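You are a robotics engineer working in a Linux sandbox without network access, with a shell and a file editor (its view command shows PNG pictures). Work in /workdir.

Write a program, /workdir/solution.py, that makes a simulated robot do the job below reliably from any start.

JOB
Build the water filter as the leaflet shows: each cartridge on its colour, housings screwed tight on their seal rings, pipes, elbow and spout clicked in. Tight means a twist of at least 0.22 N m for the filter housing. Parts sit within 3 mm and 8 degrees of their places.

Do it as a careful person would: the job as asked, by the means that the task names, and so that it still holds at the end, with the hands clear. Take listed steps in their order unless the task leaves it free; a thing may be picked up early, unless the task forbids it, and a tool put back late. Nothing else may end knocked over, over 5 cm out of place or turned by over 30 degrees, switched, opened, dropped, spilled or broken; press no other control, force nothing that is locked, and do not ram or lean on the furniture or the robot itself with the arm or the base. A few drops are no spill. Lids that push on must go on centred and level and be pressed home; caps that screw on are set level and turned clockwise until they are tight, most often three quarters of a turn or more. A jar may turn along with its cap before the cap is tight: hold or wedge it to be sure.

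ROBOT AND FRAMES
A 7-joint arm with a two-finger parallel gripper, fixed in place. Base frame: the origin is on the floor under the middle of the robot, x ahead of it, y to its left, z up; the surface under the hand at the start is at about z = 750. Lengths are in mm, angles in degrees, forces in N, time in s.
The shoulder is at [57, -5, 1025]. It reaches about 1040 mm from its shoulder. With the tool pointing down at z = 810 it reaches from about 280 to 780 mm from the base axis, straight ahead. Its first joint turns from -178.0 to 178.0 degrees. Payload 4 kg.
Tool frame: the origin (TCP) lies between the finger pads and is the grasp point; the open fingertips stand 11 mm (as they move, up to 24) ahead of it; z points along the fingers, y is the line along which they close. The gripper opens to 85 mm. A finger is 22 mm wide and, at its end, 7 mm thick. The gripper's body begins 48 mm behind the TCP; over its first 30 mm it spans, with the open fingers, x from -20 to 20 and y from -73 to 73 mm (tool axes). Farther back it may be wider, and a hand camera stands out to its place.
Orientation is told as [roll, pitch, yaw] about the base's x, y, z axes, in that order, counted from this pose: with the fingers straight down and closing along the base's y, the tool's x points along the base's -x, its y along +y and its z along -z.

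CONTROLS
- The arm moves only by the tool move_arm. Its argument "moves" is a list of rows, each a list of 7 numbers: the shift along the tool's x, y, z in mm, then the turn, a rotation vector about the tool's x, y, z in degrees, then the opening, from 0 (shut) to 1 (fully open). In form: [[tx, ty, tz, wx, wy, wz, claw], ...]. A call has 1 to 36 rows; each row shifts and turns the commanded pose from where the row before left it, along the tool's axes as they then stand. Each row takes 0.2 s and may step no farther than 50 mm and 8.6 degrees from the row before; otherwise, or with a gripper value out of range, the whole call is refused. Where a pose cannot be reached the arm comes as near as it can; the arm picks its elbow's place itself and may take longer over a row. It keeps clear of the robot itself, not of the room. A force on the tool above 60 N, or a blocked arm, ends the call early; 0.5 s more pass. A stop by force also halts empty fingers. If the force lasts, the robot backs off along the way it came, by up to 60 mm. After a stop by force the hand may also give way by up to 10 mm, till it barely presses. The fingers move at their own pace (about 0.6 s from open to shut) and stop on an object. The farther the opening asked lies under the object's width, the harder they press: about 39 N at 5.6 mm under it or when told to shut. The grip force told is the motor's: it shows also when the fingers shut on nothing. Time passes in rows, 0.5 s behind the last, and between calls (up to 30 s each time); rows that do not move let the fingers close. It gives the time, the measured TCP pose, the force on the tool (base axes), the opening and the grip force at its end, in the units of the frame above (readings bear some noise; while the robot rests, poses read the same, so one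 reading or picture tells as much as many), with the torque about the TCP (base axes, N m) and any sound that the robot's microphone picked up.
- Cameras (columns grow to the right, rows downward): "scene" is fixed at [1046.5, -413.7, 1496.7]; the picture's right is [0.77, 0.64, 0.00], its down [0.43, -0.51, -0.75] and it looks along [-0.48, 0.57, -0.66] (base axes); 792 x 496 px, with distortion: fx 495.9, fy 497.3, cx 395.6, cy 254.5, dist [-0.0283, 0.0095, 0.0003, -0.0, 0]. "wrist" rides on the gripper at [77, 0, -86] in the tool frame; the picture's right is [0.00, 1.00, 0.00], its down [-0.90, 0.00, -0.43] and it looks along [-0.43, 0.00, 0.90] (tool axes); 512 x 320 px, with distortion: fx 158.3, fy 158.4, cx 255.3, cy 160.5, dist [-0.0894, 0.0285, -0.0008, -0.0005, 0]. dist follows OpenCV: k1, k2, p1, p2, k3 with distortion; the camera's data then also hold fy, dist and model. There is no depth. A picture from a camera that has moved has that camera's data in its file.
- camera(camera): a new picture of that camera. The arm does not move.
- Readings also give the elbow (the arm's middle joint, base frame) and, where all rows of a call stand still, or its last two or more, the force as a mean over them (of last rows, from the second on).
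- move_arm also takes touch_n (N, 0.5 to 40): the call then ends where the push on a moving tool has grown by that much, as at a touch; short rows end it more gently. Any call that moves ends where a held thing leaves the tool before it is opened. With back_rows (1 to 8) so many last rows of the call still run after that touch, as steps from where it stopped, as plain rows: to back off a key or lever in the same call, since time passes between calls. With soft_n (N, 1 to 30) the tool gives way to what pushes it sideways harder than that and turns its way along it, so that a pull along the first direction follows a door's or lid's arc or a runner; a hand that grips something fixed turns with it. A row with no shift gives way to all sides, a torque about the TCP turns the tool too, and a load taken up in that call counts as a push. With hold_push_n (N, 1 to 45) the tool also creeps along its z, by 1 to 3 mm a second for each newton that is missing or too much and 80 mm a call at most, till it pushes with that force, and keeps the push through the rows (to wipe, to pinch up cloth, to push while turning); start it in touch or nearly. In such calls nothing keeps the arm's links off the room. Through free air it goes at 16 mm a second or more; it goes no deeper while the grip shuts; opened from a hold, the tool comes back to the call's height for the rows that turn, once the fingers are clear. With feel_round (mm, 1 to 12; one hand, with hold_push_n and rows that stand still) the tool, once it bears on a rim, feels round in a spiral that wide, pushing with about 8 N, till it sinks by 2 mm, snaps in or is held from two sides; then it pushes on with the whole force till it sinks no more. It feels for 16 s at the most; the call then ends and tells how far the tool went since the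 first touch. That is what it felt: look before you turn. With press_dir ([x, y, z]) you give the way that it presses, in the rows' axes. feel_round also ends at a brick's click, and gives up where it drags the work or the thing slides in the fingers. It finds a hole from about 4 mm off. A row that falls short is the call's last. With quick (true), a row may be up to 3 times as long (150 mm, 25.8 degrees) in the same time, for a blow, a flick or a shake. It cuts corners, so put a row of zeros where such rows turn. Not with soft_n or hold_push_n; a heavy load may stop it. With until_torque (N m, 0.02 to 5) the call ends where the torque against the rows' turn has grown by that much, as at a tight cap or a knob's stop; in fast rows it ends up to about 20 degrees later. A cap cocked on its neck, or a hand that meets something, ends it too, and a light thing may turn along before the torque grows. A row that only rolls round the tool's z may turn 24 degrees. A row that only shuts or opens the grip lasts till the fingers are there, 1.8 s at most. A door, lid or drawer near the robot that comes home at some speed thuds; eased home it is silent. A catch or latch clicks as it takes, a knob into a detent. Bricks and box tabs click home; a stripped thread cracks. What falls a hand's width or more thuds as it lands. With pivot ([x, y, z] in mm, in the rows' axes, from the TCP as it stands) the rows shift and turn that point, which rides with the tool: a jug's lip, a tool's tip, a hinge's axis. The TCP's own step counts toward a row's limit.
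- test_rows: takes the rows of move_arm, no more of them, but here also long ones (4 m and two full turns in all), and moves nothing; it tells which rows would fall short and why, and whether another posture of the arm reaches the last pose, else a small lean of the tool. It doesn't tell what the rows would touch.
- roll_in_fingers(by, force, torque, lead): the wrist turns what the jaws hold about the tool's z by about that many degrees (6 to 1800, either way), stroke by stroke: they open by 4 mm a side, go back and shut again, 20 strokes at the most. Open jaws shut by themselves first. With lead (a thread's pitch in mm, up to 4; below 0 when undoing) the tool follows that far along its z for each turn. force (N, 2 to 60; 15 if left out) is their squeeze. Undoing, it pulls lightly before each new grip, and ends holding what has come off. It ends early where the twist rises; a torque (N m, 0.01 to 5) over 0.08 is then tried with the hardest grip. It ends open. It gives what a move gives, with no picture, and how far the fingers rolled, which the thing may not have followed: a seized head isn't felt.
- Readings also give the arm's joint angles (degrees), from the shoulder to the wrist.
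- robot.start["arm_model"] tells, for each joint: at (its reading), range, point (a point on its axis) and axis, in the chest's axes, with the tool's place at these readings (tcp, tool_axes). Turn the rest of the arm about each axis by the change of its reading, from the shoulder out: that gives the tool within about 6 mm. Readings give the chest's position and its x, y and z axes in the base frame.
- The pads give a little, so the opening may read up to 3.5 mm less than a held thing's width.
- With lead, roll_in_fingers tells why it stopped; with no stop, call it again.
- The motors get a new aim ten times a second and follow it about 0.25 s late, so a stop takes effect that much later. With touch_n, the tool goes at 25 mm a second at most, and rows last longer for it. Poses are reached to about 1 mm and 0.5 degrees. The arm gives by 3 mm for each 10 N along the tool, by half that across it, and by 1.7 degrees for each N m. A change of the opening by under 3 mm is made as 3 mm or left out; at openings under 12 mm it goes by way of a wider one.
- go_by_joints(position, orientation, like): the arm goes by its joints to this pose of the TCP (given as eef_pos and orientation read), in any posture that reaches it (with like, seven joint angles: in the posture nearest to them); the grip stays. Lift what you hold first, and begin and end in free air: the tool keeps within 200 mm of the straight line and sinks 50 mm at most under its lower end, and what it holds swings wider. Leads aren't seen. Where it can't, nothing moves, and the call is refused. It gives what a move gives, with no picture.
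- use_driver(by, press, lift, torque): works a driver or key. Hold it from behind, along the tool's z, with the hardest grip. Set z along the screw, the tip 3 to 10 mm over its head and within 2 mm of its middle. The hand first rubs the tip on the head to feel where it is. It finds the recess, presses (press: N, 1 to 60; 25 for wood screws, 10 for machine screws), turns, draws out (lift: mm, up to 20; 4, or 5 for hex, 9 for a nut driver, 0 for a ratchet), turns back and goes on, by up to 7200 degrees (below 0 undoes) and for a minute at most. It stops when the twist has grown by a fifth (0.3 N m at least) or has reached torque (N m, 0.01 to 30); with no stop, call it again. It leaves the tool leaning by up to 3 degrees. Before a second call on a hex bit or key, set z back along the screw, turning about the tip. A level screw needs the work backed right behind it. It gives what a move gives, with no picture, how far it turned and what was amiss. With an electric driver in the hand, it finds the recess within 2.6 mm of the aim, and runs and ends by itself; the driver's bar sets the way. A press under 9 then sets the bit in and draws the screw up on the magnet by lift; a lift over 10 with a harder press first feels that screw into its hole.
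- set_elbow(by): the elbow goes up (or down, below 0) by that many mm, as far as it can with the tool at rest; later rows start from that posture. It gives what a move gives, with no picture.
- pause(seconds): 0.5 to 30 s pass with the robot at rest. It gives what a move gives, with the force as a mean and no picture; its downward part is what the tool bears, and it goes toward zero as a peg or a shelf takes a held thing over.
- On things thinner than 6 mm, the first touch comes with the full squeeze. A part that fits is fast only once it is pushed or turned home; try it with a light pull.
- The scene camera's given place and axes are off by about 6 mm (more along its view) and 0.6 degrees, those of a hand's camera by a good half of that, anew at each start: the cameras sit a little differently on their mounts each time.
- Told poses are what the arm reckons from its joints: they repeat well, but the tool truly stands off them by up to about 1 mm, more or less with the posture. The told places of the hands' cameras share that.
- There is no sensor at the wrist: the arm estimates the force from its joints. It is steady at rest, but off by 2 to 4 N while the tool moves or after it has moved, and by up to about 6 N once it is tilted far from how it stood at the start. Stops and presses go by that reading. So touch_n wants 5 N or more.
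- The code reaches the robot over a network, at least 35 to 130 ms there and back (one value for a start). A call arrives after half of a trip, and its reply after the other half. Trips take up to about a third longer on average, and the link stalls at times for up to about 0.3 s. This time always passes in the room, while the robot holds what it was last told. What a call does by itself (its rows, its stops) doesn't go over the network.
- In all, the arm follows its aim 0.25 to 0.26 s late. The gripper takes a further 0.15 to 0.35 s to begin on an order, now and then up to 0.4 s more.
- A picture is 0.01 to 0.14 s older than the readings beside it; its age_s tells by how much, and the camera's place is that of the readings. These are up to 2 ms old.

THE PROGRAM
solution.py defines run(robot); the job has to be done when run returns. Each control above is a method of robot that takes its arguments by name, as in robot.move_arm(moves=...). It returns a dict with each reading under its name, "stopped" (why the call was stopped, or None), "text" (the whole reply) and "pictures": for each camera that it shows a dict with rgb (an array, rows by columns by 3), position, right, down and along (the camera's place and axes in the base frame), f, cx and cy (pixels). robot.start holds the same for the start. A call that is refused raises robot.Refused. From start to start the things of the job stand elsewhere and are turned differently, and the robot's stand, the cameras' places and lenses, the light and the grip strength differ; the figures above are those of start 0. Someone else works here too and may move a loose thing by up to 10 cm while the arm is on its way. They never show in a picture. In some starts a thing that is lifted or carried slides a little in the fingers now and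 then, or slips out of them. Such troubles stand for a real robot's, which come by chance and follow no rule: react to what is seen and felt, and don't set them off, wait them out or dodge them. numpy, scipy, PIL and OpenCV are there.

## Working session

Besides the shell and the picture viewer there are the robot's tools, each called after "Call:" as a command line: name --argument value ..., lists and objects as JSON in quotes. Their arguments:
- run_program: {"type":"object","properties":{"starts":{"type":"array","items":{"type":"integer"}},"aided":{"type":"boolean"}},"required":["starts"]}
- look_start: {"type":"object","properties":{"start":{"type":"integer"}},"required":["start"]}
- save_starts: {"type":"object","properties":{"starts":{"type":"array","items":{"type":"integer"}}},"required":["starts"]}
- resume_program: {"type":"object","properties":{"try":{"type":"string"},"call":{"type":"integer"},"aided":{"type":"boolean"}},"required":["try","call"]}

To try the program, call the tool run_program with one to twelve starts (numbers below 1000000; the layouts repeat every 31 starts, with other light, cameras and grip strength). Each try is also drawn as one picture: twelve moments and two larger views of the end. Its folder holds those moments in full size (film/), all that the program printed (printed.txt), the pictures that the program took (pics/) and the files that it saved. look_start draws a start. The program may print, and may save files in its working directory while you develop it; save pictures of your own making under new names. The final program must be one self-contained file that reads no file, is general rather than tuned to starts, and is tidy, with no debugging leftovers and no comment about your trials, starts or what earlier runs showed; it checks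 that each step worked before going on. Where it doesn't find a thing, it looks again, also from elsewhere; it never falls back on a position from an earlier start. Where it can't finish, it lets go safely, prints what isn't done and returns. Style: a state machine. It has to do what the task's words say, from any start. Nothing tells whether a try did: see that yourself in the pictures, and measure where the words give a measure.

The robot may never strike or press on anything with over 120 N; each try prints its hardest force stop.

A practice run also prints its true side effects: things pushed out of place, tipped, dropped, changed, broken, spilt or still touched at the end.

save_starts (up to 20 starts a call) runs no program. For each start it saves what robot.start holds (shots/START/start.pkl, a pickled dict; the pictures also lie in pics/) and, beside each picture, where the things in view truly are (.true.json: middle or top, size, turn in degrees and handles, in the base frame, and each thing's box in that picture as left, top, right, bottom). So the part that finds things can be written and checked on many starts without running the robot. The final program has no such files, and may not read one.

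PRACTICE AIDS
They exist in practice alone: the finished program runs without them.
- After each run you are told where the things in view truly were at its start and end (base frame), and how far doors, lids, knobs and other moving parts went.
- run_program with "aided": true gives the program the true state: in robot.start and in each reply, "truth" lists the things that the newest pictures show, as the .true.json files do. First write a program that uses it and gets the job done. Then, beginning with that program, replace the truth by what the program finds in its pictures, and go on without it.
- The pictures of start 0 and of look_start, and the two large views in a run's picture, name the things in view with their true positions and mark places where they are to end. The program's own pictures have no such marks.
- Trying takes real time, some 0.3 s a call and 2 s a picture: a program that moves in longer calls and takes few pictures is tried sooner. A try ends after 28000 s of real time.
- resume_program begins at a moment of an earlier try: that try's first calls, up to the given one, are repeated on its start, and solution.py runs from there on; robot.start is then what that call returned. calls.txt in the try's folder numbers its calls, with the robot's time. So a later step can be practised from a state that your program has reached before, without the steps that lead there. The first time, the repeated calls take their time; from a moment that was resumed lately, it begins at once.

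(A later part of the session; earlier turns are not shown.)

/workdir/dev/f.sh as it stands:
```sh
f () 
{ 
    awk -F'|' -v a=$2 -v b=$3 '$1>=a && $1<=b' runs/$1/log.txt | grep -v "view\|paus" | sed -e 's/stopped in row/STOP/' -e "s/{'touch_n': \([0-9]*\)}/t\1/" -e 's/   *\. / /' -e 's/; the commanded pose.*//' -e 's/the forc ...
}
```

```bash
cd /workdir; . dev/f.sh; f 016_start36 183 250 110 | sed -e 's/ Mz [-0-9.]*//' -e 's/move //' | grep -v "^19[0-7] [0-9]"; python3 dev/lv.py 4 016_start36:51:50 016_start36:53:50 016_start36:55:50 016_start36:59:50
```

```text
183 3  p [51.4 621.2 911.5] F [-1.1 1.6 -0.2] w 85.2   
184 15  p [-17.4 586.8 919.0] F [0.3 1.3 0.1] w 85.2   
187 5  p [142.4 570.8 920.8] F [-1.0 0.8 -1.1] w 85.2   
189  measure pipe 0.88/194 moved [-0.5 -0.7 0.1] at [64.3 620.9 757.7] up [0.0, 1.0, 0.0]
189 PLAN 1 pipe real 322
189  plan pipe seat yaw -180 cost 3.9 w56 gc1.1 lean 59>30 r 622>568
189 PICK 1 pipe real 324
194  measure pipe 0.85/338 moved [-0.9 -0.0 -0.1] at [63.4 620.9 757.6] up [0.0, 1.0, 0.0]
194  near 0.90/144 [-0.4 0.1 -0.0]
198 2  p [48.4 620.9 772.7] F [-0.7 1.6 0.2] w 56.0   
199 3  p [48.5 621.0 792.5] F [0.5 0.5 -1.1] w 55.2   
199 CARRY 1 pipe real 341
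201  inhand 0.85/151   [1.7 -0.1 0.4 -0.8 -2.5 -4.3]
202 6  p [48.7 621.7 922.3] F [-0.1 0.2 -0.3] w 55.2   
203 23  p [491.1 286.0 935.7] F [-0.8 1.4 0.3] w 55.2   
204 6 t15 p [490.7 285.2 857.2] F [-0.4 0.8 -1.2] w 55.2   
204 SEAT 1 pipe real 356
206  inhand 0.90/147   [0.0 -0.2 -0.5 -1.1 2.3 -1.4]
206  base 0.90/199 [-0.07, 0.81, 0.14, -0.14, -0.01, -0.05]
207 3 t9 p [492.1 285.1 849.0] F [-0.4 1.4 0.1] w 55.2   
209  inhand 0.87/145   [0.4 -0.2 -0.7 -1.0 0.5 -1.3]
209  base 0.87/188 [0.26, -0.13, 0.06, -0.13, 0.01, 0.01]
210 2 t9 p [492.4 283.9 844.3] F [0.6 1.2 0.2] w 55.2   
212 3  p [492.1 283.7 841.1] F [0.1 0.9 1.0] w 55.2   
213 3  p [492.3 284.1 839.2] F [-0.7 1.0 3.3] w 55.2   
214 3  p [492.1 284.2 839.0] F [-0.3 0.6 7.9] w 55.2   
215 3  p [492.1 284.3 838.9] F [-1.3 0.0 13.1] w 55.2   
216 16  p [492.1 283.8 838.4] F [-2.0 1.2 11.6] w 55.2   
217 16  p [492.5 284.7 838.4] F [0.0 1.6 11.6] w 55.2   
218 4  p [492.6 285.1 839.1] F [3.2 2.7 3.5] w 55.2   
219 3  p [492.7 285.2 839.3] F [2.4 2.7 1.4] w 55.2   
220 3  p [491.5 285.8 850.1] F [-0.7 0.8 0.2] w 55.2   
222  inhand 0.83/145   [0.1 -0.1 -0.8 -1.2 0.9 -1.5]
222  base 0.87/189 [-0.16, -0.31, 0.12, -0.04, 0.02, 0.04]
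223 2 t9 p [490.5 282.9 844.1] F [0.7 0.2 0.1] w 55.2   
225 3  p [490.4 282.8 841.0] F [-0.8 0.5 -0.0] w 55.2   
226 3  p [490.8 283.1 840.0] F [-0.2 0.1 3.9] w 55.2   
227 3  p [491.0 283.2 839.8] F [-1.7 -0.8 9.4] w 55.2   
228 16  p [490.8 283.4 839.9] F [0.8 0.9 8.1] w 55.2   
229 3  p [491.0 283.3 839.6] F [0.7 0.8 12.6] w 55.2   
230 16  p [491.4 284.0 838.6] F [0.7 2.6 10.8] w 54.8   
231 4  p [491.1 284.0 838.8] F [1.5 3.1 4.2] w 54.8   
232 3  p [490.1 283.6 839.1] F [1.4 2.4 1.4] w 54.8   
233 3  p [489.2 283.2 849.6] F [0.3 1.3 0.4] w 54.8   
235  inhand 0.81/146   [-0.5 -0.3 -1.1 -0.4 0.4 -2.3]
235  base 0.90/191 [0.11, 0.25, -0.06, -0.01, -0.03, -0.01]
236 3 t9 p [493.5 286.3 842.9] F [-0.2 0.3 1.1] w 54.8   
238 3  p [493.2 286.5 839.7] F [0.2 1.1 -0.1] w 54.8   
239 3  p [493.5 286.7 839.4] F [-0.0 1.3 3.5] w 54.8   
240 3  p [493.6 286.9 839.3] F [-1.5 0.7 8.0] w 54.8   
241 3  p [493.7 287.0 839.2] F [-2.6 0.2 13.2] w 54.8   
242 16  p [494.2 287.0 839.2] F [-1.7 1.0 13.4] w 54.8   
243 16  p [494.5 287.0 839.2] F [-1.5 1.8 14.5] w 54.8   
244 4  p [494.5 286.9 839.3] F [0.8 1.7 4.6] w 54.8   
245 3  p [493.9 287.1 839.3] F [0.8 2.3 3.8] w 54.8   
246 3  p [493.9 286.7 848.8] F [-0.4 1.2 0.1] w 54.8   
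248  inhand 0.80/148   [-0.5 -0.3 -1.4 -0.4 1.0 -2.5]
248  base 0.89/186 [-0.38, -0.09, 0.05, 0.01, 0.02, 0.03]
249 3 t9 p [493.3 283.0 843.1] F [0.2 1.3 -0.1] w 54.8   
```

View /workdir/dev/z.png

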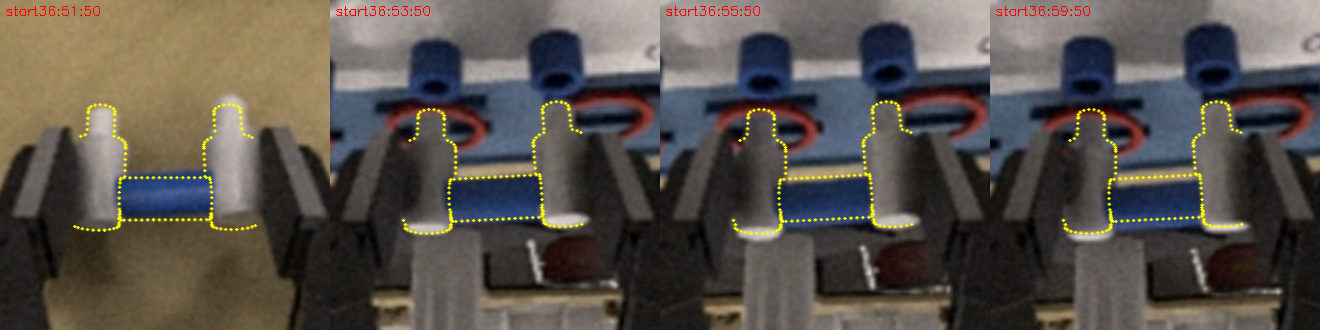

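```bash
cd /workdir && wc -l src/*.py && cat src/a_head.py src/b_shape.py src/c_parts.py
```

```text
    92 src/a_head.py
   115 src/b_shape.py
    47 src/c_parts.py
   231 src/d_view.py
   104 src/d_w_search.py
    65 src/e_hand.py
   240 src/f_arm.py
   128 src/g_kinds.py
   198 src/h_scene.py
   239 src/i_plan.py
    93 src/j_move.py
   523 src/k_machine.py
  2075 total
"""Build the three-stage water filter of the leaflet.

The hand camera finds every part by its colours and its shape, and measures it again in the fingers.
A state machine takes the parts in the leaflet's order: pipes, elbow, seal rings, cartridges, housings, spout.
Lengths are in mm, angles in degrees, forces in N. A pose is a 4 x 4 matrix in the robot's base frame.
"""
from collections import namedtuple
from copy import copy
from dataclasses import dataclass, field
from enum import Enum, auto
from itertools import combinations, permutations, product, takewhile

import cv2
import numpy as np
from scipy.optimize import least_squares
from scipy.spatial import KDTree
from scipy.spatial.transform import Rotation

cv2.setNumThreads(1)

# ---------------------------------------------------------------------------------------------- poses

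X, Y, Z = np.eye(3)


def unit(v):
    v = np.asarray(v, float)
    return v / np.maximum(np.linalg.norm(v, axis=-1, keepdims=True), 1e-9)


def pose(rotation=np.eye(3), position=(0, 0, 0)):
    out = np.eye(4)
    out[:3, :3], out[:3, 3] = rotation, position
    return out


def shift(x, y=None, z=None):
    return pose(position=x if y is None else (x, y, z))


def turn(axis, angle):
    return pose(Rotation.from_rotvec(unit(axis) * angle, degrees=True).as_matrix())


def twist(six):
    """The pose given by a shift and a rotation vector."""
    return pose(cv2.Rodrigues(np.radians(six[3:6]))[0], six[:3])


def untwist(T):
    return np.r_[T[:3, 3], Rotation.from_matrix(T[:3, :3]).as_rotvec(degrees=True)]


def inverse(T):
    return pose(T[:3, :3].T, -T[:3, :3].T @ T[:3, 3])


def apply(T, points):
    return np.asarray(points, float) @ T[:3, :3].T + T[:3, 3]


def about(point, T):
    """The motion T, carried out about a point instead of the origin."""
    return shift(point) @ T @ shift(-np.asarray(point, float))


def angle_between(a, b):
    return float(np.degrees(np.arccos(np.clip(unit(a) @ unit(b), -1, 1))))


def aligning(a, b):
    """The smallest turn that takes direction a to direction b."""
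    axis = np.cross(a, b)
    return turn(axis if np.linalg.norm(axis) > 1e-9 else np.cross(a, [0.6, 0.48, 0.64]), angle_between(a, b))


def bearing(v):
    return float(np.degrees(np.arctan2(v[1], v[0])))


def heading(angle):
    return np.array([np.cos(np.radians(angle)), np.sin(np.radians(angle)), 0.0])


def wrap(angle):
    return (angle + 180) % 360 - 180


def ramp(value, zero, one):
    return np.clip((value - zero) / (one - zero), 0, 1)


# ---------------------------------------------------------------------------------------------- shapes

WHITE, PALE, GREY, BLACK, CHROME, BLUE, GREEN, RED, SLATE, GROUND, SHADE, CLEAR = range(12)
NOTHING = -1

Rod = namedtuple('Rod', 'start end radius colour bore', defaults=[0.0])


def post(low, high, radius, colour, bore=0.0, at=(0, 0)):
    return Rod((*at, low), (*at, high), radius, colour, bore)


class Shape:
    """A solid made of coloured rods and tubes; blocks are points on further convex pieces, which only take up room."""

    def __init__(self, rods, blocks=(), backdrop=NOTHING):
        self.rods, self.backdrop = rods, backdrop
        self.start = np.array([rod.start for rod in rods], float)
        span = np.array([rod.end for rod in rods], float) - self.start
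        self.length, self.axis = np.linalg.norm(span, axis=1), unit(span)
        self.radius, self.colour, self.bore = (np.array(column) for column in list(zip(*rods))[2:])
        self.section = 2 * self.colour + ((self.colour == CHROME) & (self.radius > 6))  # each must show for a fit to count
        self.pieces = [self.mantle(i, 4.0) for i in range(len(rods))] + list(blocks)
        self.skin = np.vstack(self.pieces)
        self.middle = (self.skin.min(0) + self.skin.max(0)) / 2
        self.reach = np.linalg.norm(self.skin - self.middle, axis=1).max()

    def circle(self, index, radius, spacing):
        """Radial directions round a rod, about `spacing` apart at that radius."""
        axis = self.axis[index]
        u = unit(np.cross(axis, X if abs(axis[0]) < 0.9 else Y))
        angles = np.linspace(0, 2 * np.pi, 4 * max(2, round(np.pi * radius / spacing / 2)), endpoint=False)
        return np.outer(np.cos(angles), u) + np.outer(np.sin(angles), np.cross(axis, u))

    def mantle(self, index, spacing):
        """Points on a rod's surface."""
        rod = self.rods[index]
        line = np.linspace(rod.start, rod.end, 2 + int(self.length[index] / spacing / 1.5))
        points = [line[:, None] + rod.radius * self.circle(index, rod.radius, spacing)]
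        for radius in np.arange(rod.radius - spacing, rod.bore - 1, -spacing):
            points.append(line[[0, -1], None] + radius * self.circle(index, radius, spacing))
        return np.vstack([ring.reshape(-1, 3) for ring in points])

    def distance(self, points):
        """The distance of points from the solid; negative inside."""
        offset = np.asarray(points)[:, None] - self.start
        along = np.einsum('nmk,mk->nm', offset, self.axis)
        radial = np.sqrt(np.maximum(np.einsum('nmk,nmk->nm', offset, offset) - along ** 2, 0))
        across = np.maximum(radial - self.radius, np.where(self.bore > 0, self.bore - radial, -np.inf))
        beyond = np.maximum(-along, along - self.length)
        outside = np.hypot(np.maximum(across, 0), np.maximum(beyond, 0))
        return (outside + np.minimum(np.maximum(across, beyond), 0)).min(1)

    def cast(self, eye, rays):
        """How far unit rays from the eye go until they hit, and the colour that they hit."""
        offset = eye - self.start
        height = np.einsum('mk,mk->m', offset, self.axis)
        offset = offset - height[:, None] * self.axis
        climb = rays @ self.axis.T
        climb = np.where(np.abs(climb) < 1e-6, 1e-6, climb)
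        ends = -height / climb, (self.length - height) / climb
        square = np.maximum(1 - climb ** 2, 1e-9)
        nearest = -(rays @ offset.T) / square
        miss = np.einsum('mk,mk->m', offset, offset) - nearest ** 2 * square

        def crossing(radius):
            half = np.sqrt(np.maximum(radius ** 2 - miss, 0) / square)
            return nearest - half, nearest + half

        (near, far), (bore_near, bore_far) = crossing(self.radius), crossing(self.bore)
        enter, leave = np.maximum(near, np.minimum(*ends)), np.minimum(far, np.maximum(*ends))
        hollow = (self.bore > 0) & (enter > bore_near) & (enter < bore_far)
        enter = np.where(hollow, bore_far, enter)
        enter = np.where((enter < leave) & (enter > 0), enter, np.inf)
        rows, first = np.arange(len(rays)), enter.argmin(1)
        depth = enter[rows, first]
        colour = np.where(hollow[rows, first], SHADE, self.colour[first])
        return depth, np.where(np.isfinite(depth), colour, self.backdrop)

    def contours(self, eye, spacing):
        """Points on the rods' rims and flanks as seen from the eye, with tangents and the rods' numbers."""
        points, tangents, owners = [], [], []

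        def add(new, tangent, owner):
            points.append(new)
            tangents.append(np.broadcast_to(tangent, new.shape))
            owners.append(np.full(len(new), owner))

        for i, rod in enumerate(self.rods):
            start, axis, length = self.start[i], self.axis[i], self.length[i]
            for radius in (rod.radius, rod.bore) if rod.bore else (rod.radius,):
                ring = self.circle(i, radius, spacing)
                for along in (0, length):
                    add(start + along * axis + radius * ring, np.cross(axis, ring), i)
            toward = (eye - start) - axis * ((eye - start) @ axis)
            cosine = rod.radius / max(np.linalg.norm(toward), 1e-6)
            if cosine < 1:
                count = max(1, round(length * np.linalg.norm(toward) / np.linalg.norm(eye - start) / spacing))
                line = start + np.outer((np.arange(count) + 0.5) / count * length, axis)
                for side in (-1, 1):
                    out = unit(toward) * cosine + side * np.cross(axis, unit(toward)) * np.sqrt(1 - cosine ** 2)
                    add(line + rod.radius * out, axis, i)
        return np.vstack(points), np.vstack(tangents), np.concatenate(owners)


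def lattice(xs, ys, zs):
    return np.stack(np.meshgrid(xs, ys, zs, indexing='ij'), -1).reshape(-1, 3).astype(float)


def outline(half_x, half_y, z, spacing):
    """Points round a level rectangle."""
    xs, ys = (np.linspace(-half, half, 2 + int(2 * half / spacing)) for half in (half_x, half_y))
    return np.vstack([lattice(xs, [-half_y, half_y], [z]), lattice([-half_x, half_x], ys[1:-1], [z])])


# ---------------------------------------------------------------------------------------------- the kit

TABLE_Z, TRAY_Z = 749.7, 754.7

# The base's frame lies under its middle, with x from IN to OUT and the sockets on the -y side.
DECK, SOCKET_TOP, NECK_TOP = 36.0, 50.0, 53.0
BASE_HALF = np.array([155.0, 64.0])
PIPE_SEATS, INLET, OUTLET = ((-42.5, -42), (42.5, -42)), (-132, -42), (132, -42)
NECKS = ((-85, 22), (0, 22), (85, 22))
STEM, STEM_RADIUS = 11.7, 4.2

PORTS = ([post(DECK, SOCKET_TOP, 8.6, BLUE, 4.6, (x + dx, y)) for x, y in PIPE_SEATS for dx in (-20, 20)]
         + [post(DECK, SOCKET_TOP, 8.5, GREY, 4.9, at) for at in (INLET, OUTLET)]
         + [post(DECK, NECK_TOP, 23.5, WHITE, 20.1, at) for at in NECKS])
BASE = Shape(PORTS + [post(DECK, DECK + 0.1, port.bore, SHADE, at=port.start[:2]) for port in PORTS], backdrop=WHITE,
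             blocks=[np.vstack([lattice(np.linspace(-155, 155, 45), np.linspace(-64, 64, 19), [DECK])]
                               + [outline(*BASE_HALF, z, 7) for z in (0, 9, 18, 27)])])

# The tray's frame lies on its floor, with the rails for the rings on the -y side.
TRAY_HALF, RAIL_TOP = np.array([370.0, 160.0]), 9.4
TRAY = Shape([post(0, 11, 8.5, SLATE, 4.8, at) for at in ((-245, 115), (-205, 115), (-245, 45), (-205, 45), (-305, 95))]
             + [post(0, 36, 13.5, SLATE, 10.5, (315, 125))]
             + [Rod((x - 31, y, 7), (x + 31, y, 7), 2, SLATE) for x in (-95, 0, 95) for y in (-104, -72)]
             + [Rod((-368, y, 4), (368, y, 4), 3, SLATE) for y in (-158, 158)]
             + [Rod((x, -158, 4), (x, 158, 4), 3, SLATE) for x in (-368, 368)])

# The leaflet's frame lies on the table under the middle of its lower edge; it leans back toward +y.
LEAFLET_HALF, LEAFLET_LENGTH, LEAFLET_LEAN = 210.0, 297.0, turn(X, -27)
LEAFLET = apply(LEAFLET_LEAN, lattice(np.linspace(-LEAFLET_HALF, LEAFLET_HALF, 43), [0], np.linspace(0, LEAFLET_LENGTH, 31)))
LEAFLET_STAND = lattice(np.linspace(-150, 150, 16), np.linspace(20, 190, 10), [3])

# Each part's frame lies at its lowest point, with z up as it is mounted.
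PIPE = Shape([rod for x in (-20, 20) for rod in (post(0, STEM, STEM_RADIUS, PALE, at=(x, 0)),
                                                post(STEM, 34, 7.9, PALE, at=(x, 0)), post(34, 37, 6.6, PALE, at=(x, 0)))]
             + [Rod((-13, 0, 29.2), (13, 0, 29.2), 6.2, BLUE)])
ELBOW = Shape([post(0, STEM, STEM_RADIUS, GREY), post(STEM, 34, 7.9, GREY), post(34, 37, 6.6, GREY),
               Rod((0, 0, 29), (-25.5, 0, 29), 7, GREY), Rod((-25.5, 0, 29), (-29, 0, 29), 7.9, RED)])
HOOK = [(0, -y, z) for y, z in ((0, 120), (5, 132), (17, 139), (39, 139), (47.5, 133.5), (50.5, 125), (50.5, 111))]
SPOUT = Shape([post(0, 12, STEM_RADIUS, CHROME), post(12, 30, 9.4, CHROME), post(30, 39, 8.4, CHROME), post(39, 42, 6.8, CHROME),
               post(42, 120, 4.8, CHROME)] + [Rod(start, end, 4.8, CHROME) for start, end in zip(HOOK, HOOK[1:])])
RING = Shape([post(0.4, 4.6, 29, RED, 24.3)])
SEDIMENT, CARBON = (Shape([post(0, 100, 19.2, colour, 4.6)]) for colour in (PALE, BLACK))
MINERAL = Shape([post(low, high, 19.2, colour, 4.6) for low, high, colour in ((8, 91, GREEN), (99, 100, GREEN), (0, 8, CLEAR), (91, 99, CLEAR))])
HOUSING = Shape([post(0, 8, 27.6, BLUE, 24.5), post(8, 99.5, 26.8, CLEAR, 24.5), post(99.5, 103.5, 27.4, BLUE),
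                 post(103.5, 127, 16.9, BLUE)])
```

```bash
cd /workdir && cat src/g_kinds.py src/h_scene.py
```

```text
# ---------------------------------------------------------------------------------------------- kinds of parts

Grasp = namedtuple('Grasp', 'pose width opening cost')  # pose: the tool in the part's frame
Handle = namedtuple('Handle', 'point axis width endwise', defaults=[False])  # a rod, to be pinched across or by its ends
Rest = namedtuple('Rest', 'orientation period')  # a way to lie, and the yaw after which that looks the same


def pinches(closing, width, lows, tilts, depths=(11,), at=(0, 0), play=10.0, cost=0.0):
    """Grasps on an upright line of a part, closing along the bearing `closing`.

    The pads touch the line from a height in `lows` upward and pass it by one of `depths`; the tool leans by one of
    `tilts` from straight down.
    """
    across, side = heading(closing), heading(closing + 90)
    grasps = {}
    for low, tilt, depth, roll in product(lows, tilts, depths, (1, -1)):
        sine, cosine = np.sin(np.radians(abs(tilt))), np.cos(np.radians(tilt))
        ahead = min(depth - 11 * cosine, 12 * sine)
        entry = max(-ahead * sine / max(cosine, 1e-3), (ahead * cosine - 11) / max(sine, 1e-3))
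        toward = side if tilt >= 0 else -side
        approach = sine * toward - cosine * Z
        tip = np.array([*at, low - entry]) + ahead * toward
        tool = pose(np.array([np.cross(roll * across, approach), roll * across, approach]).T, tip - fingertip(width) * approach)
        grasps[low, tilt, round(ahead), roll] = Grasp(tool, width, width + play, cost + 0.25 * max(0, 9 - depth))
    return list(grasps.values())


def prods(width, height, tilts=(0, 10, -10, 20, -20, 30, -30)):
    """Ways to bear on a part from above with the lowest edges of the fingertips, which stand along its x axis."""
    tools = [shift(0, 0, height) @ pointing((0, 0, 0), azimuth, tilt) @ shift(11 * np.sign(tilt), 0, -fingertip(width))
             for azimuth in (90, -90) for tilt in tilts]
    return [Grasp(tool, width, width + 6, 0.0) for tool in tools]


@dataclass(eq=False)
class Kind:
    name: str
    shape: Shape
    count: int
    twins: list  # turns that leave the part looking the same
    rests: list
    grasps: list
    pushes: tuple = ()  # ways to press the part home
    handles: tuple = ()
    swivels: bool = False  # it can be turned in its socket

    def __post_init__(self):
        self.round = len(self.twins) > 2
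        self.grasps = self.fitting(self.grasps)

    def fitting(self, grasps):
        """The grasps in which the open fingers clear the part."""
        return [grasp for grasp in grasps
                if box_distance(finger_boxes(grasp.opening), apply(inverse(grasp.pose), self.shape.skin)).min() > 1.5]

    def squared(self, T):
        """Of a part's twin poses, the one nearest to its listed way of lying."""
        if self.round:
            return T @ turn(Z, np.degrees(np.arctan2(-T[2, 0], T[2, 1])))
        return max((T @ twin for twin in self.twins), key=lambda each: each[2, 1])

    def nearest_rest(self, T):
        return max(self.rests, key=lambda rest: rest.orientation[2, :3] @ T[2, :3])

    def lying(self, T, floor):
        """The pose in which the part comes to rest when it is let go at T."""
        T = self.squared(T)
        orientation = pose(T[:3, :3]) @ aligning(self.nearest_rest(T).orientation[2, :3], T[2, :3])
        return shift(*apply(T, self.shape.middle)[:2], 0) @ resting(self.shape, orientation, floor)

    def grasps_for(self, T, skews):
        """The standard grasps, and those on the handles that suit the way the part lies, skewed about the handles' axes."""
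        grasps, down = [], -T[2, :3]
        for handle, sense, skew in product(self.handles, (1, -1), skews):
            if abs(down @ handle.axis) < 0.75 and not (skew and handle.endwise):
                level = unit(np.cross(down, handle.axis))
                line = sense * (level if handle.endwise else np.array(handle.axis, float))
                under = unit(down - line * (down @ line)) if not handle.endwise else unit(np.cross(handle.axis, level))
                frame = pose(np.array([np.cross(under, line), under, line]).T, handle.point) @ turn(Z, skew)
                for tilt, depth in product((35, 45, 60, 75, 90)[:5 if sense > 0 else 4], (3.5, 6.5) if skew else DEPTHS[:2]):
                    half = min(11, depth / max(np.sin(np.radians(2 * tilt)), 1e-3))
                    pinched = pinches(0, handle.width, (-half,), (tilt,), (depth,), play=8 if skew else 10, cost=0.8 + abs(skew) / 20)
                    grasps += [grasp._replace(pose=frame @ grasp.pose) for grasp in pinched if grasp.pose[1, 0] < 0.3]
        return self.grasps + self.fitting(grasps)


def turns(count):
    return [turn(Z, 360 * k / count) for k in range(count)]


UPRIGHT = np.eye(4)
LEANS = np.arange(0, 91, 15)
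BOTH_WAYS = np.arange(-90, 91, 15)
DEPTHS = (4.5, 6.5, 11)
PLAIN, SKEWED = (0,), (0, 7, -7, 14, -14, 25, -25)

PIPES = Kind('pipe', PIPE, 2, turns(2), [Rest(UPRIGHT, 180), Rest(turn(X, 90), 360)],
             pinches(0, 56, (19,), LEANS, DEPTHS) + pinches(90, 15.8, (19,), (-30, -15, 0, 15, 30), at=(20, 0), cost=5),
             prods(33, 37),
             [Handle((0, 0, 23), X, 56, True)] + [Handle((x, 0, 10), Z, 15.8) for x in (-20, 20)]
             + [Handle((x, 0, 18.5), Z, 37, True) for x in (-20, 20)])
ELBOWS = Kind('elbow', ELBOW, 1, turns(1), [Rest(turn(X, 90), 360), Rest(turn(X, -90), 360), Rest(UPRIGHT, 360)],
              pinches(90, 15.8, (19,), (-45, -30, -15, 0, 15, 30, 45))
              + pinches(0, 36.9, (20,), BOTH_WAYS, DEPTHS, at=(-10.5, 0), cost=0.3),
              [push._replace(pose=twin @ push.pose) for push in prods(0, 37) for twin in turns(8)[:4]],
              [Handle((0, 0, 9), Z, 15.8), Handle((0, 0, 15), Z, 15.8), Handle((-21, 0, 29), X, 15),
               Handle((0, 0, 18.5), Z, 37, True), Handle((-10.5, 0, 29), X, 36.9, True)], swivels=True)
SPOUTS = Kind('spout', SPOUT, 1, turns(1), [Rest(turn(Y, 92.4), 360), Rest(turn(Y, -92.4), 360), Rest(UPRIGHT, 360)],
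              pinches(90, 10, (60, 80), BOTH_WAYS, DEPTHS, play=14)
              + pinches(90, 18.5, (20,), BOTH_WAYS, DEPTHS, cost=0.5)
              + pinches(0, 10, (80, 100), BOTH_WAYS, play=14),
              [grasp._replace(width=0) for closing in range(0, 180, 30) for grasp in pinches(closing, 10, (43,), BOTH_WAYS, play=14)],
              [Handle((0, 0, 25), Z, 18.5)] + [Handle((0, 0, z), Z, 10) for z in (60, 90)]
              + [Handle(np.add(a, b) / 2, unit(np.subtract(b, a)), width) for a, b, width in zip(HOOK, HOOK[1:], (13, 14, 10, 17, 16, 11))],
              swivels=True)
RINGS = Kind('seal ring', RING, 3, turns(24), [Rest(UPRIGHT, 1)],
             pinches(0, 6.8, (1.5,), (0,), at=(26.65, 0), play=14)
             + pinches(0, 6.8, (2.0,), (-12, 12), (6,), at=(26.65, 0), play=14, cost=2),
             prods(50.5, 5, (0, 10, -10, 20, -20)))
CARTRIDGES = [Kind(name, shape, 1, turns(24), [Rest(UPRIGHT, 1), Rest(turn(X, 90), 180)],
                   pinches(0, 38.6, (75,), LEANS, play=14) + pinches(0, 38.6, (45,), (75, 90), play=14))
              for name, shape in (('sediment cartridge', SEDIMENT), ('carbon cartridge', CARBON), ('mineral cartridge', MINERAL))]
HOUSINGS = Kind('housing', HOUSING, 3, turns(24), [Rest(UPRIGHT, 1), Rest(turn(X, 90), 360)],
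                pinches(0, 33.8, (113,), (0, 10, 20), play=14) + pinches(0, 33.8, (115,), (30, 38, 45, 52, 60), play=14)
                + pinches(0, 53.6, (60,), (75, 90), play=14, cost=1))
KINDS = [HOUSINGS, *CARTRIDGES, RINGS, PIPES, ELBOWS, SPOUTS]


# ---------------------------------------------------------------------------------------------- the scene

SURE, LIKELY = 0.62, 0.48  # shares of a part's edges that must be found in the pictures


@dataclass(eq=False)
class Thing:
    kind: Kind
    pose: np.ndarray
    mounted: bool = False

    @property
    def middle(self):
        return apply(self.pose, self.kind.shape.middle)

    @property
    def skin(self):
        return apply(self.pose, self.kind.shape.skin)

    @property
    def pieces(self):
        return [apply(self.pose, piece) for piece in self.kind.shape.pieces]


def base_pattern():
    ports = np.array([(*port.start[:2], TRAY_Z + SOCKET_TOP - 4) for port in PORTS if port.colour == BLUE])
    return [Marks(outline(*BASE_HALF - 9, TRAY_Z + DECK, 35), WHITE, True),
            Marks(outline(*BASE_HALF + 12, TRAY_Z + DECK, 35), WHITE, False),
            Marks(ports, WHITE, False), Marks(ports * [1, -1.25, 1], WHITE, True)]


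def tray_pattern():
    return [Marks(outline(*TRAY_HALF - inset, TRAY_Z, 45), SLATE, inset > 0) for inset in (-12, -5, 9)]


def leaflet_pattern():
    def border(inset):
        xs, zs = np.linspace(-1, 1, 15) * (LEAFLET_HALF - inset), np.linspace(30, 150, 6)
        points = np.vstack([lattice(xs, [0], [inset]), lattice(xs[[0, -1]], [0], zs)])
        return apply(shift(0, 0, TABLE_Z) @ LEAFLET_LEAN, points)

    return [Marks(border(8), WHITE, True), Marks(border(-8), WHITE, False)]


class Scene:
    """Where everything is, as far as it has been seen."""

    def __init__(self):
        self.base = self.tray = self.leaflet = None
        self.things = []
        self.ground = np.zeros((0, 3))  # places where the tray or the table has been seen

    def loose(self, kind):
        return [thing for thing in self.things if thing.kind is kind and not thing.mounted]

    def missing(self, kind):
        return kind.count - sum(thing.kind is kind for thing in self.things)

    def fixtures(self):
        """Convex pieces of everything but the parts and the tray."""
        pieces = [] if self.base is None else [apply(self.base, piece) for piece in BASE.pieces]
        if self.leaflet is not None:
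            pieces += [apply(self.leaflet, LEAFLET), apply(self.leaflet, LEAFLET_STAND)]
        return pieces

    def obstacles(self, *without):
        pieces = self.fixtures() + [thing.skin for thing in self.things if thing not in without]
        return np.vstack(pieces + ([] if self.tray is None else [apply(self.tray, TRAY.skin)]) + [np.zeros((0, 3))])

    def floor(self, points):
        """The height of the tray or the table under points."""
        if self.tray is None:
            return np.full(np.shape(points)[:-1], TRAY_Z)
        inside = (np.abs(apply(inverse(self.tray), points)[..., :2]) < TRAY_HALF + 3).all(-1)
        return np.where(inside, TRAY_Z, TABLE_Z)

    def over_base(self, point, margin=0.0):
        return (np.abs(apply(inverse(self.base), point)[:2]) < BASE_HALF + margin).all()

    def unhidden(self, views, point, *without):
        """The views less what other parts in front of a point, and the base's ports, hide."""
        def in_front(thing, view):
            eye = view.pose[:3, 3]
            return np.linalg.norm(thing.skin - eye, axis=1).min() < np.linalg.norm(point - eye)

        others = [thing for thing in self.things if thing not in without]
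        screens = [(BASE, self.base)] if self.over_base(point, 30) else []
        return [view.without([piece for thing in others if in_front(thing, view) for piece in thing.pieces], screens) for view in views]

    def locate_base(self, views, centre, half):
        """Search for the base; returns how well it fits."""
        guesses = Evidence(views, centre, half, 5.0).search(base_pattern(), range(0, 360, 5), 2, apart=60)
        poses = [shift(0, 0, TRAY_Z) @ guess.pose @ flip for guess in guesses for flip in turns(2)]
        fits = [fit_pose(BASE, guess, views, [12, 12, 0.5, 0.1, 0.1, 4]) for guess in poses]
        return max(fits, key=lambda fit: fit.support)

    def locate_surroundings(self, views):
        evidence = Evidence(views, self.base[:3, 3], 560, 4.0)
        rough = evidence.search(tray_pattern(), range(0, 180, 3))[0].pose
        guess = Evidence(views, rough[:3, 3], 440, 2.0).search(tray_pattern(), bearing(rough[:3, 0]) + np.arange(-2, 2.1, 0.5))[0]
        self.tray = shift(0, 0, TRAY_Z) @ guess.pose
        if self.tray[:2, 1] @ self.tray[:2, 3] < 0:
            self.tray = self.tray @ turn(Z, 180)
        clear = [view.without([apply(self.base, BASE.skin)]) for view in views]
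        guess = Evidence(clear, self.tray[:3, 3], 680, 4.0).search(leaflet_pattern(), bearing(self.tray[:3, 0]) + np.arange(-40, 41, 2))[0]
        self.leaflet = shift(0, 0, TABLE_Z) @ guess.pose if guess.score > 0.25 else None

    def neck_colours(self, views):
        """The kinds of cartridge in the order of the necks, by the colours of the necks' floors."""
        def match(kind, at):
            points = apply(self.base @ shift(*at, DECK), [12 * heading(angle) for angle in range(0, 360, 30)])[None]
            shown = [(view.sample(view.match[kind.shape.colour[0]], view.project(points)), view.shows(view.project(points))) for view in views]
            return sum((value * seen).sum() for value, seen in shown)

        return max(permutations(CARTRIDGES), key=lambda kinds: sum(match(kind, at) for kind, at in zip(kinds, NECKS)))

    def map_ground(self, views):
        """Note the places on and beside the tray where there is a surface to put things on."""
        places = apply(self.tray, lattice(np.arange(-500, 501, 20), np.arange(-130, 251, 20), [0]))
        evidence = Evidence(views, self.tray[:3, 3], 640, 5.0)
        seen = cv2.blur(evidence.layer(GROUND, round(TRAY_Z / evidence.LEVEL)), (19, 19))
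        i, j = np.rint((places[:, :2] - evidence.corner) / evidence.step).astype(int).T
        places[:, 2] = self.floor(places)
        self.ground = places[(places[:, 2] == TRAY_Z) | (seen[i, j] > 0.75)]

    def move_base(self, new):
        for thing in self.things:
            if thing.mounted:
                thing.pose = new @ inverse(self.base) @ thing.pose
        self.base = new

    def refit_base(self, views, hidden=()):
        """Fit the base anew, looking past the parts on and round it."""
        hidden = list(hidden) + [piece for thing in self.things for piece in thing.pieces if piece[:, 2].max() > TRAY_Z + DECK]
        return fit_pose(BASE, self.base, [view.without(hidden) for view in views], [1.5, 1.5, 0.5, 0.15, 0.15, 0.6])

    def refit(self, thing, views, slack=(3, 3, 2, 6, 6, 6), reaches=(6, 5, 4, 3, 2, 2), same=None):
        views = self.unhidden(best_views(views, thing.skin[::7], 4), thing.middle, thing, same)
        if not views:
            return Fit(thing.pose, 0.0, 0.0, 0)
        return fit_pose(thing.kind.shape, thing.pose, views, slack, reaches)

    def measure(self, thing, views, square=True):
        """Fit a loose part anew; if it rests on a known surface, that sets its height."""
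        fit = self.refit(thing, views)
        shape, T = thing.kind.shape, thing.kind.squared(fit.pose) if square else fit.pose
        fit = fit._replace(pose=T)
        for rest in thing.kind.rests:
            up = T[:3, :3] @ rest.orientation[2, :3]
            if angle_between(up, Z) < (5 if thing.kind is SPOUTS else 3.5):
                T = about(apply(T, shape.middle), aligning(up, Z)) @ T
        skin = apply(T, shape.skin)
        height = (skin[:, 2] - self.floor(skin)).min()
        excess = min((height - level for level in ((0, RAIL_TOP) if thing.kind is RINGS else (0,))), key=abs)
        if abs(excess) < (2.5 if thing.kind is SPOUTS else 4):
            resting_fit = self.refit(Thing(thing.kind, raised(T, -excess)), views, (3, 3, 0.1, 0.2, 0.2, 4), (3, 2, 2), thing)
            if resting_fit.support > fit.support - 0.12:
                return resting_fit._replace(support=max(fit.support, resting_fit.support))
        return fit

    def plausible(self, thing):
        """A part neither floats nor passes through another."""
        skin = thing.skin
        height = (skin[:, 2] - self.floor(skin)).min()
        others = np.vstack([apply(self.base, BASE.skin)] + [other.skin for other in self.things if other is not thing])
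        others = others[np.linalg.norm(others - thing.middle, axis=1) < thing.kind.shape.reach + 10]
        gap = thing.kind.shape.distance(apply(inverse(thing.pose), others)).min() if len(others) else np.inf
        return height > -6 and gap > -4 and (height < 14 or gap < 5)

    def search(self, kind, views, centre, half, on_deck=False, leaning=False):
        """Look for the missing parts of a kind, and add those that fit well; leaning ones take longer to find."""
        floor, around = (TRAY_Z + DECK, WHITE) if on_deck else (TRAY_Z - 1, GROUND)
        known = [piece for thing in self.things for piece in thing.pieces] + ([] if on_deck else self.fixtures())
        evidence = Evidence([view.without(known) for view in views], centre, half)
        guesses = []
        for rest in kind.rests:
            placed = resting(kind.shape, rest.orientation, floor + (RAIL_TOP if kind is RINGS else 0))
            yaws = np.arange(0, rest.period, 10 if kind.shape.reach > 60 else 15)
            guesses += [Thing(kind, guess.pose @ placed) for guess in evidence.search(pattern_of(kind.shape, placed, around), yaws, self.missing(kind) + (2 if leaning else 4))
                        if guess.score > (0.03 if leaning else 0.08)]
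        if leaning:
            slant = min(25.0, 900 / kind.shape.reach)
            guesses = [Thing(kind, raised(about(guess.middle, turn(heading(axis), slant)), 5) @ guess.pose)
                       for guess in guesses for axis in range(0, 360, 60)]
        fits = [self.refit(guess, views, (4, 4, 4, 10, 10, 8)) for guess in guesses]
        for fit in sorted(fits, key=lambda each: -each.proof):
            thing = Thing(kind, fit.pose)
            twice = any(np.linalg.norm(thing.middle - other.middle) < 8 for other in self.loose(kind))
            if fit.proof > LIKELY and fit.sought > 35 and self.missing(kind) and not twice and self.plausible(thing):
                self.things.append(thing)

    def find_missing(self, views, centre, half, kinds=KINDS, leanings=(False, True)):
        """Search on the tray and the table, then on the base, and at last for parts that lean on something."""
        for leaning, on_deck, kind in product(leanings, (False, True), kinds):
            if self.missing(kind):
                self.search(kind, views, *((self.base[:3, 3], 180) if on_deck else (centre, half)), on_deck, leaning)
```

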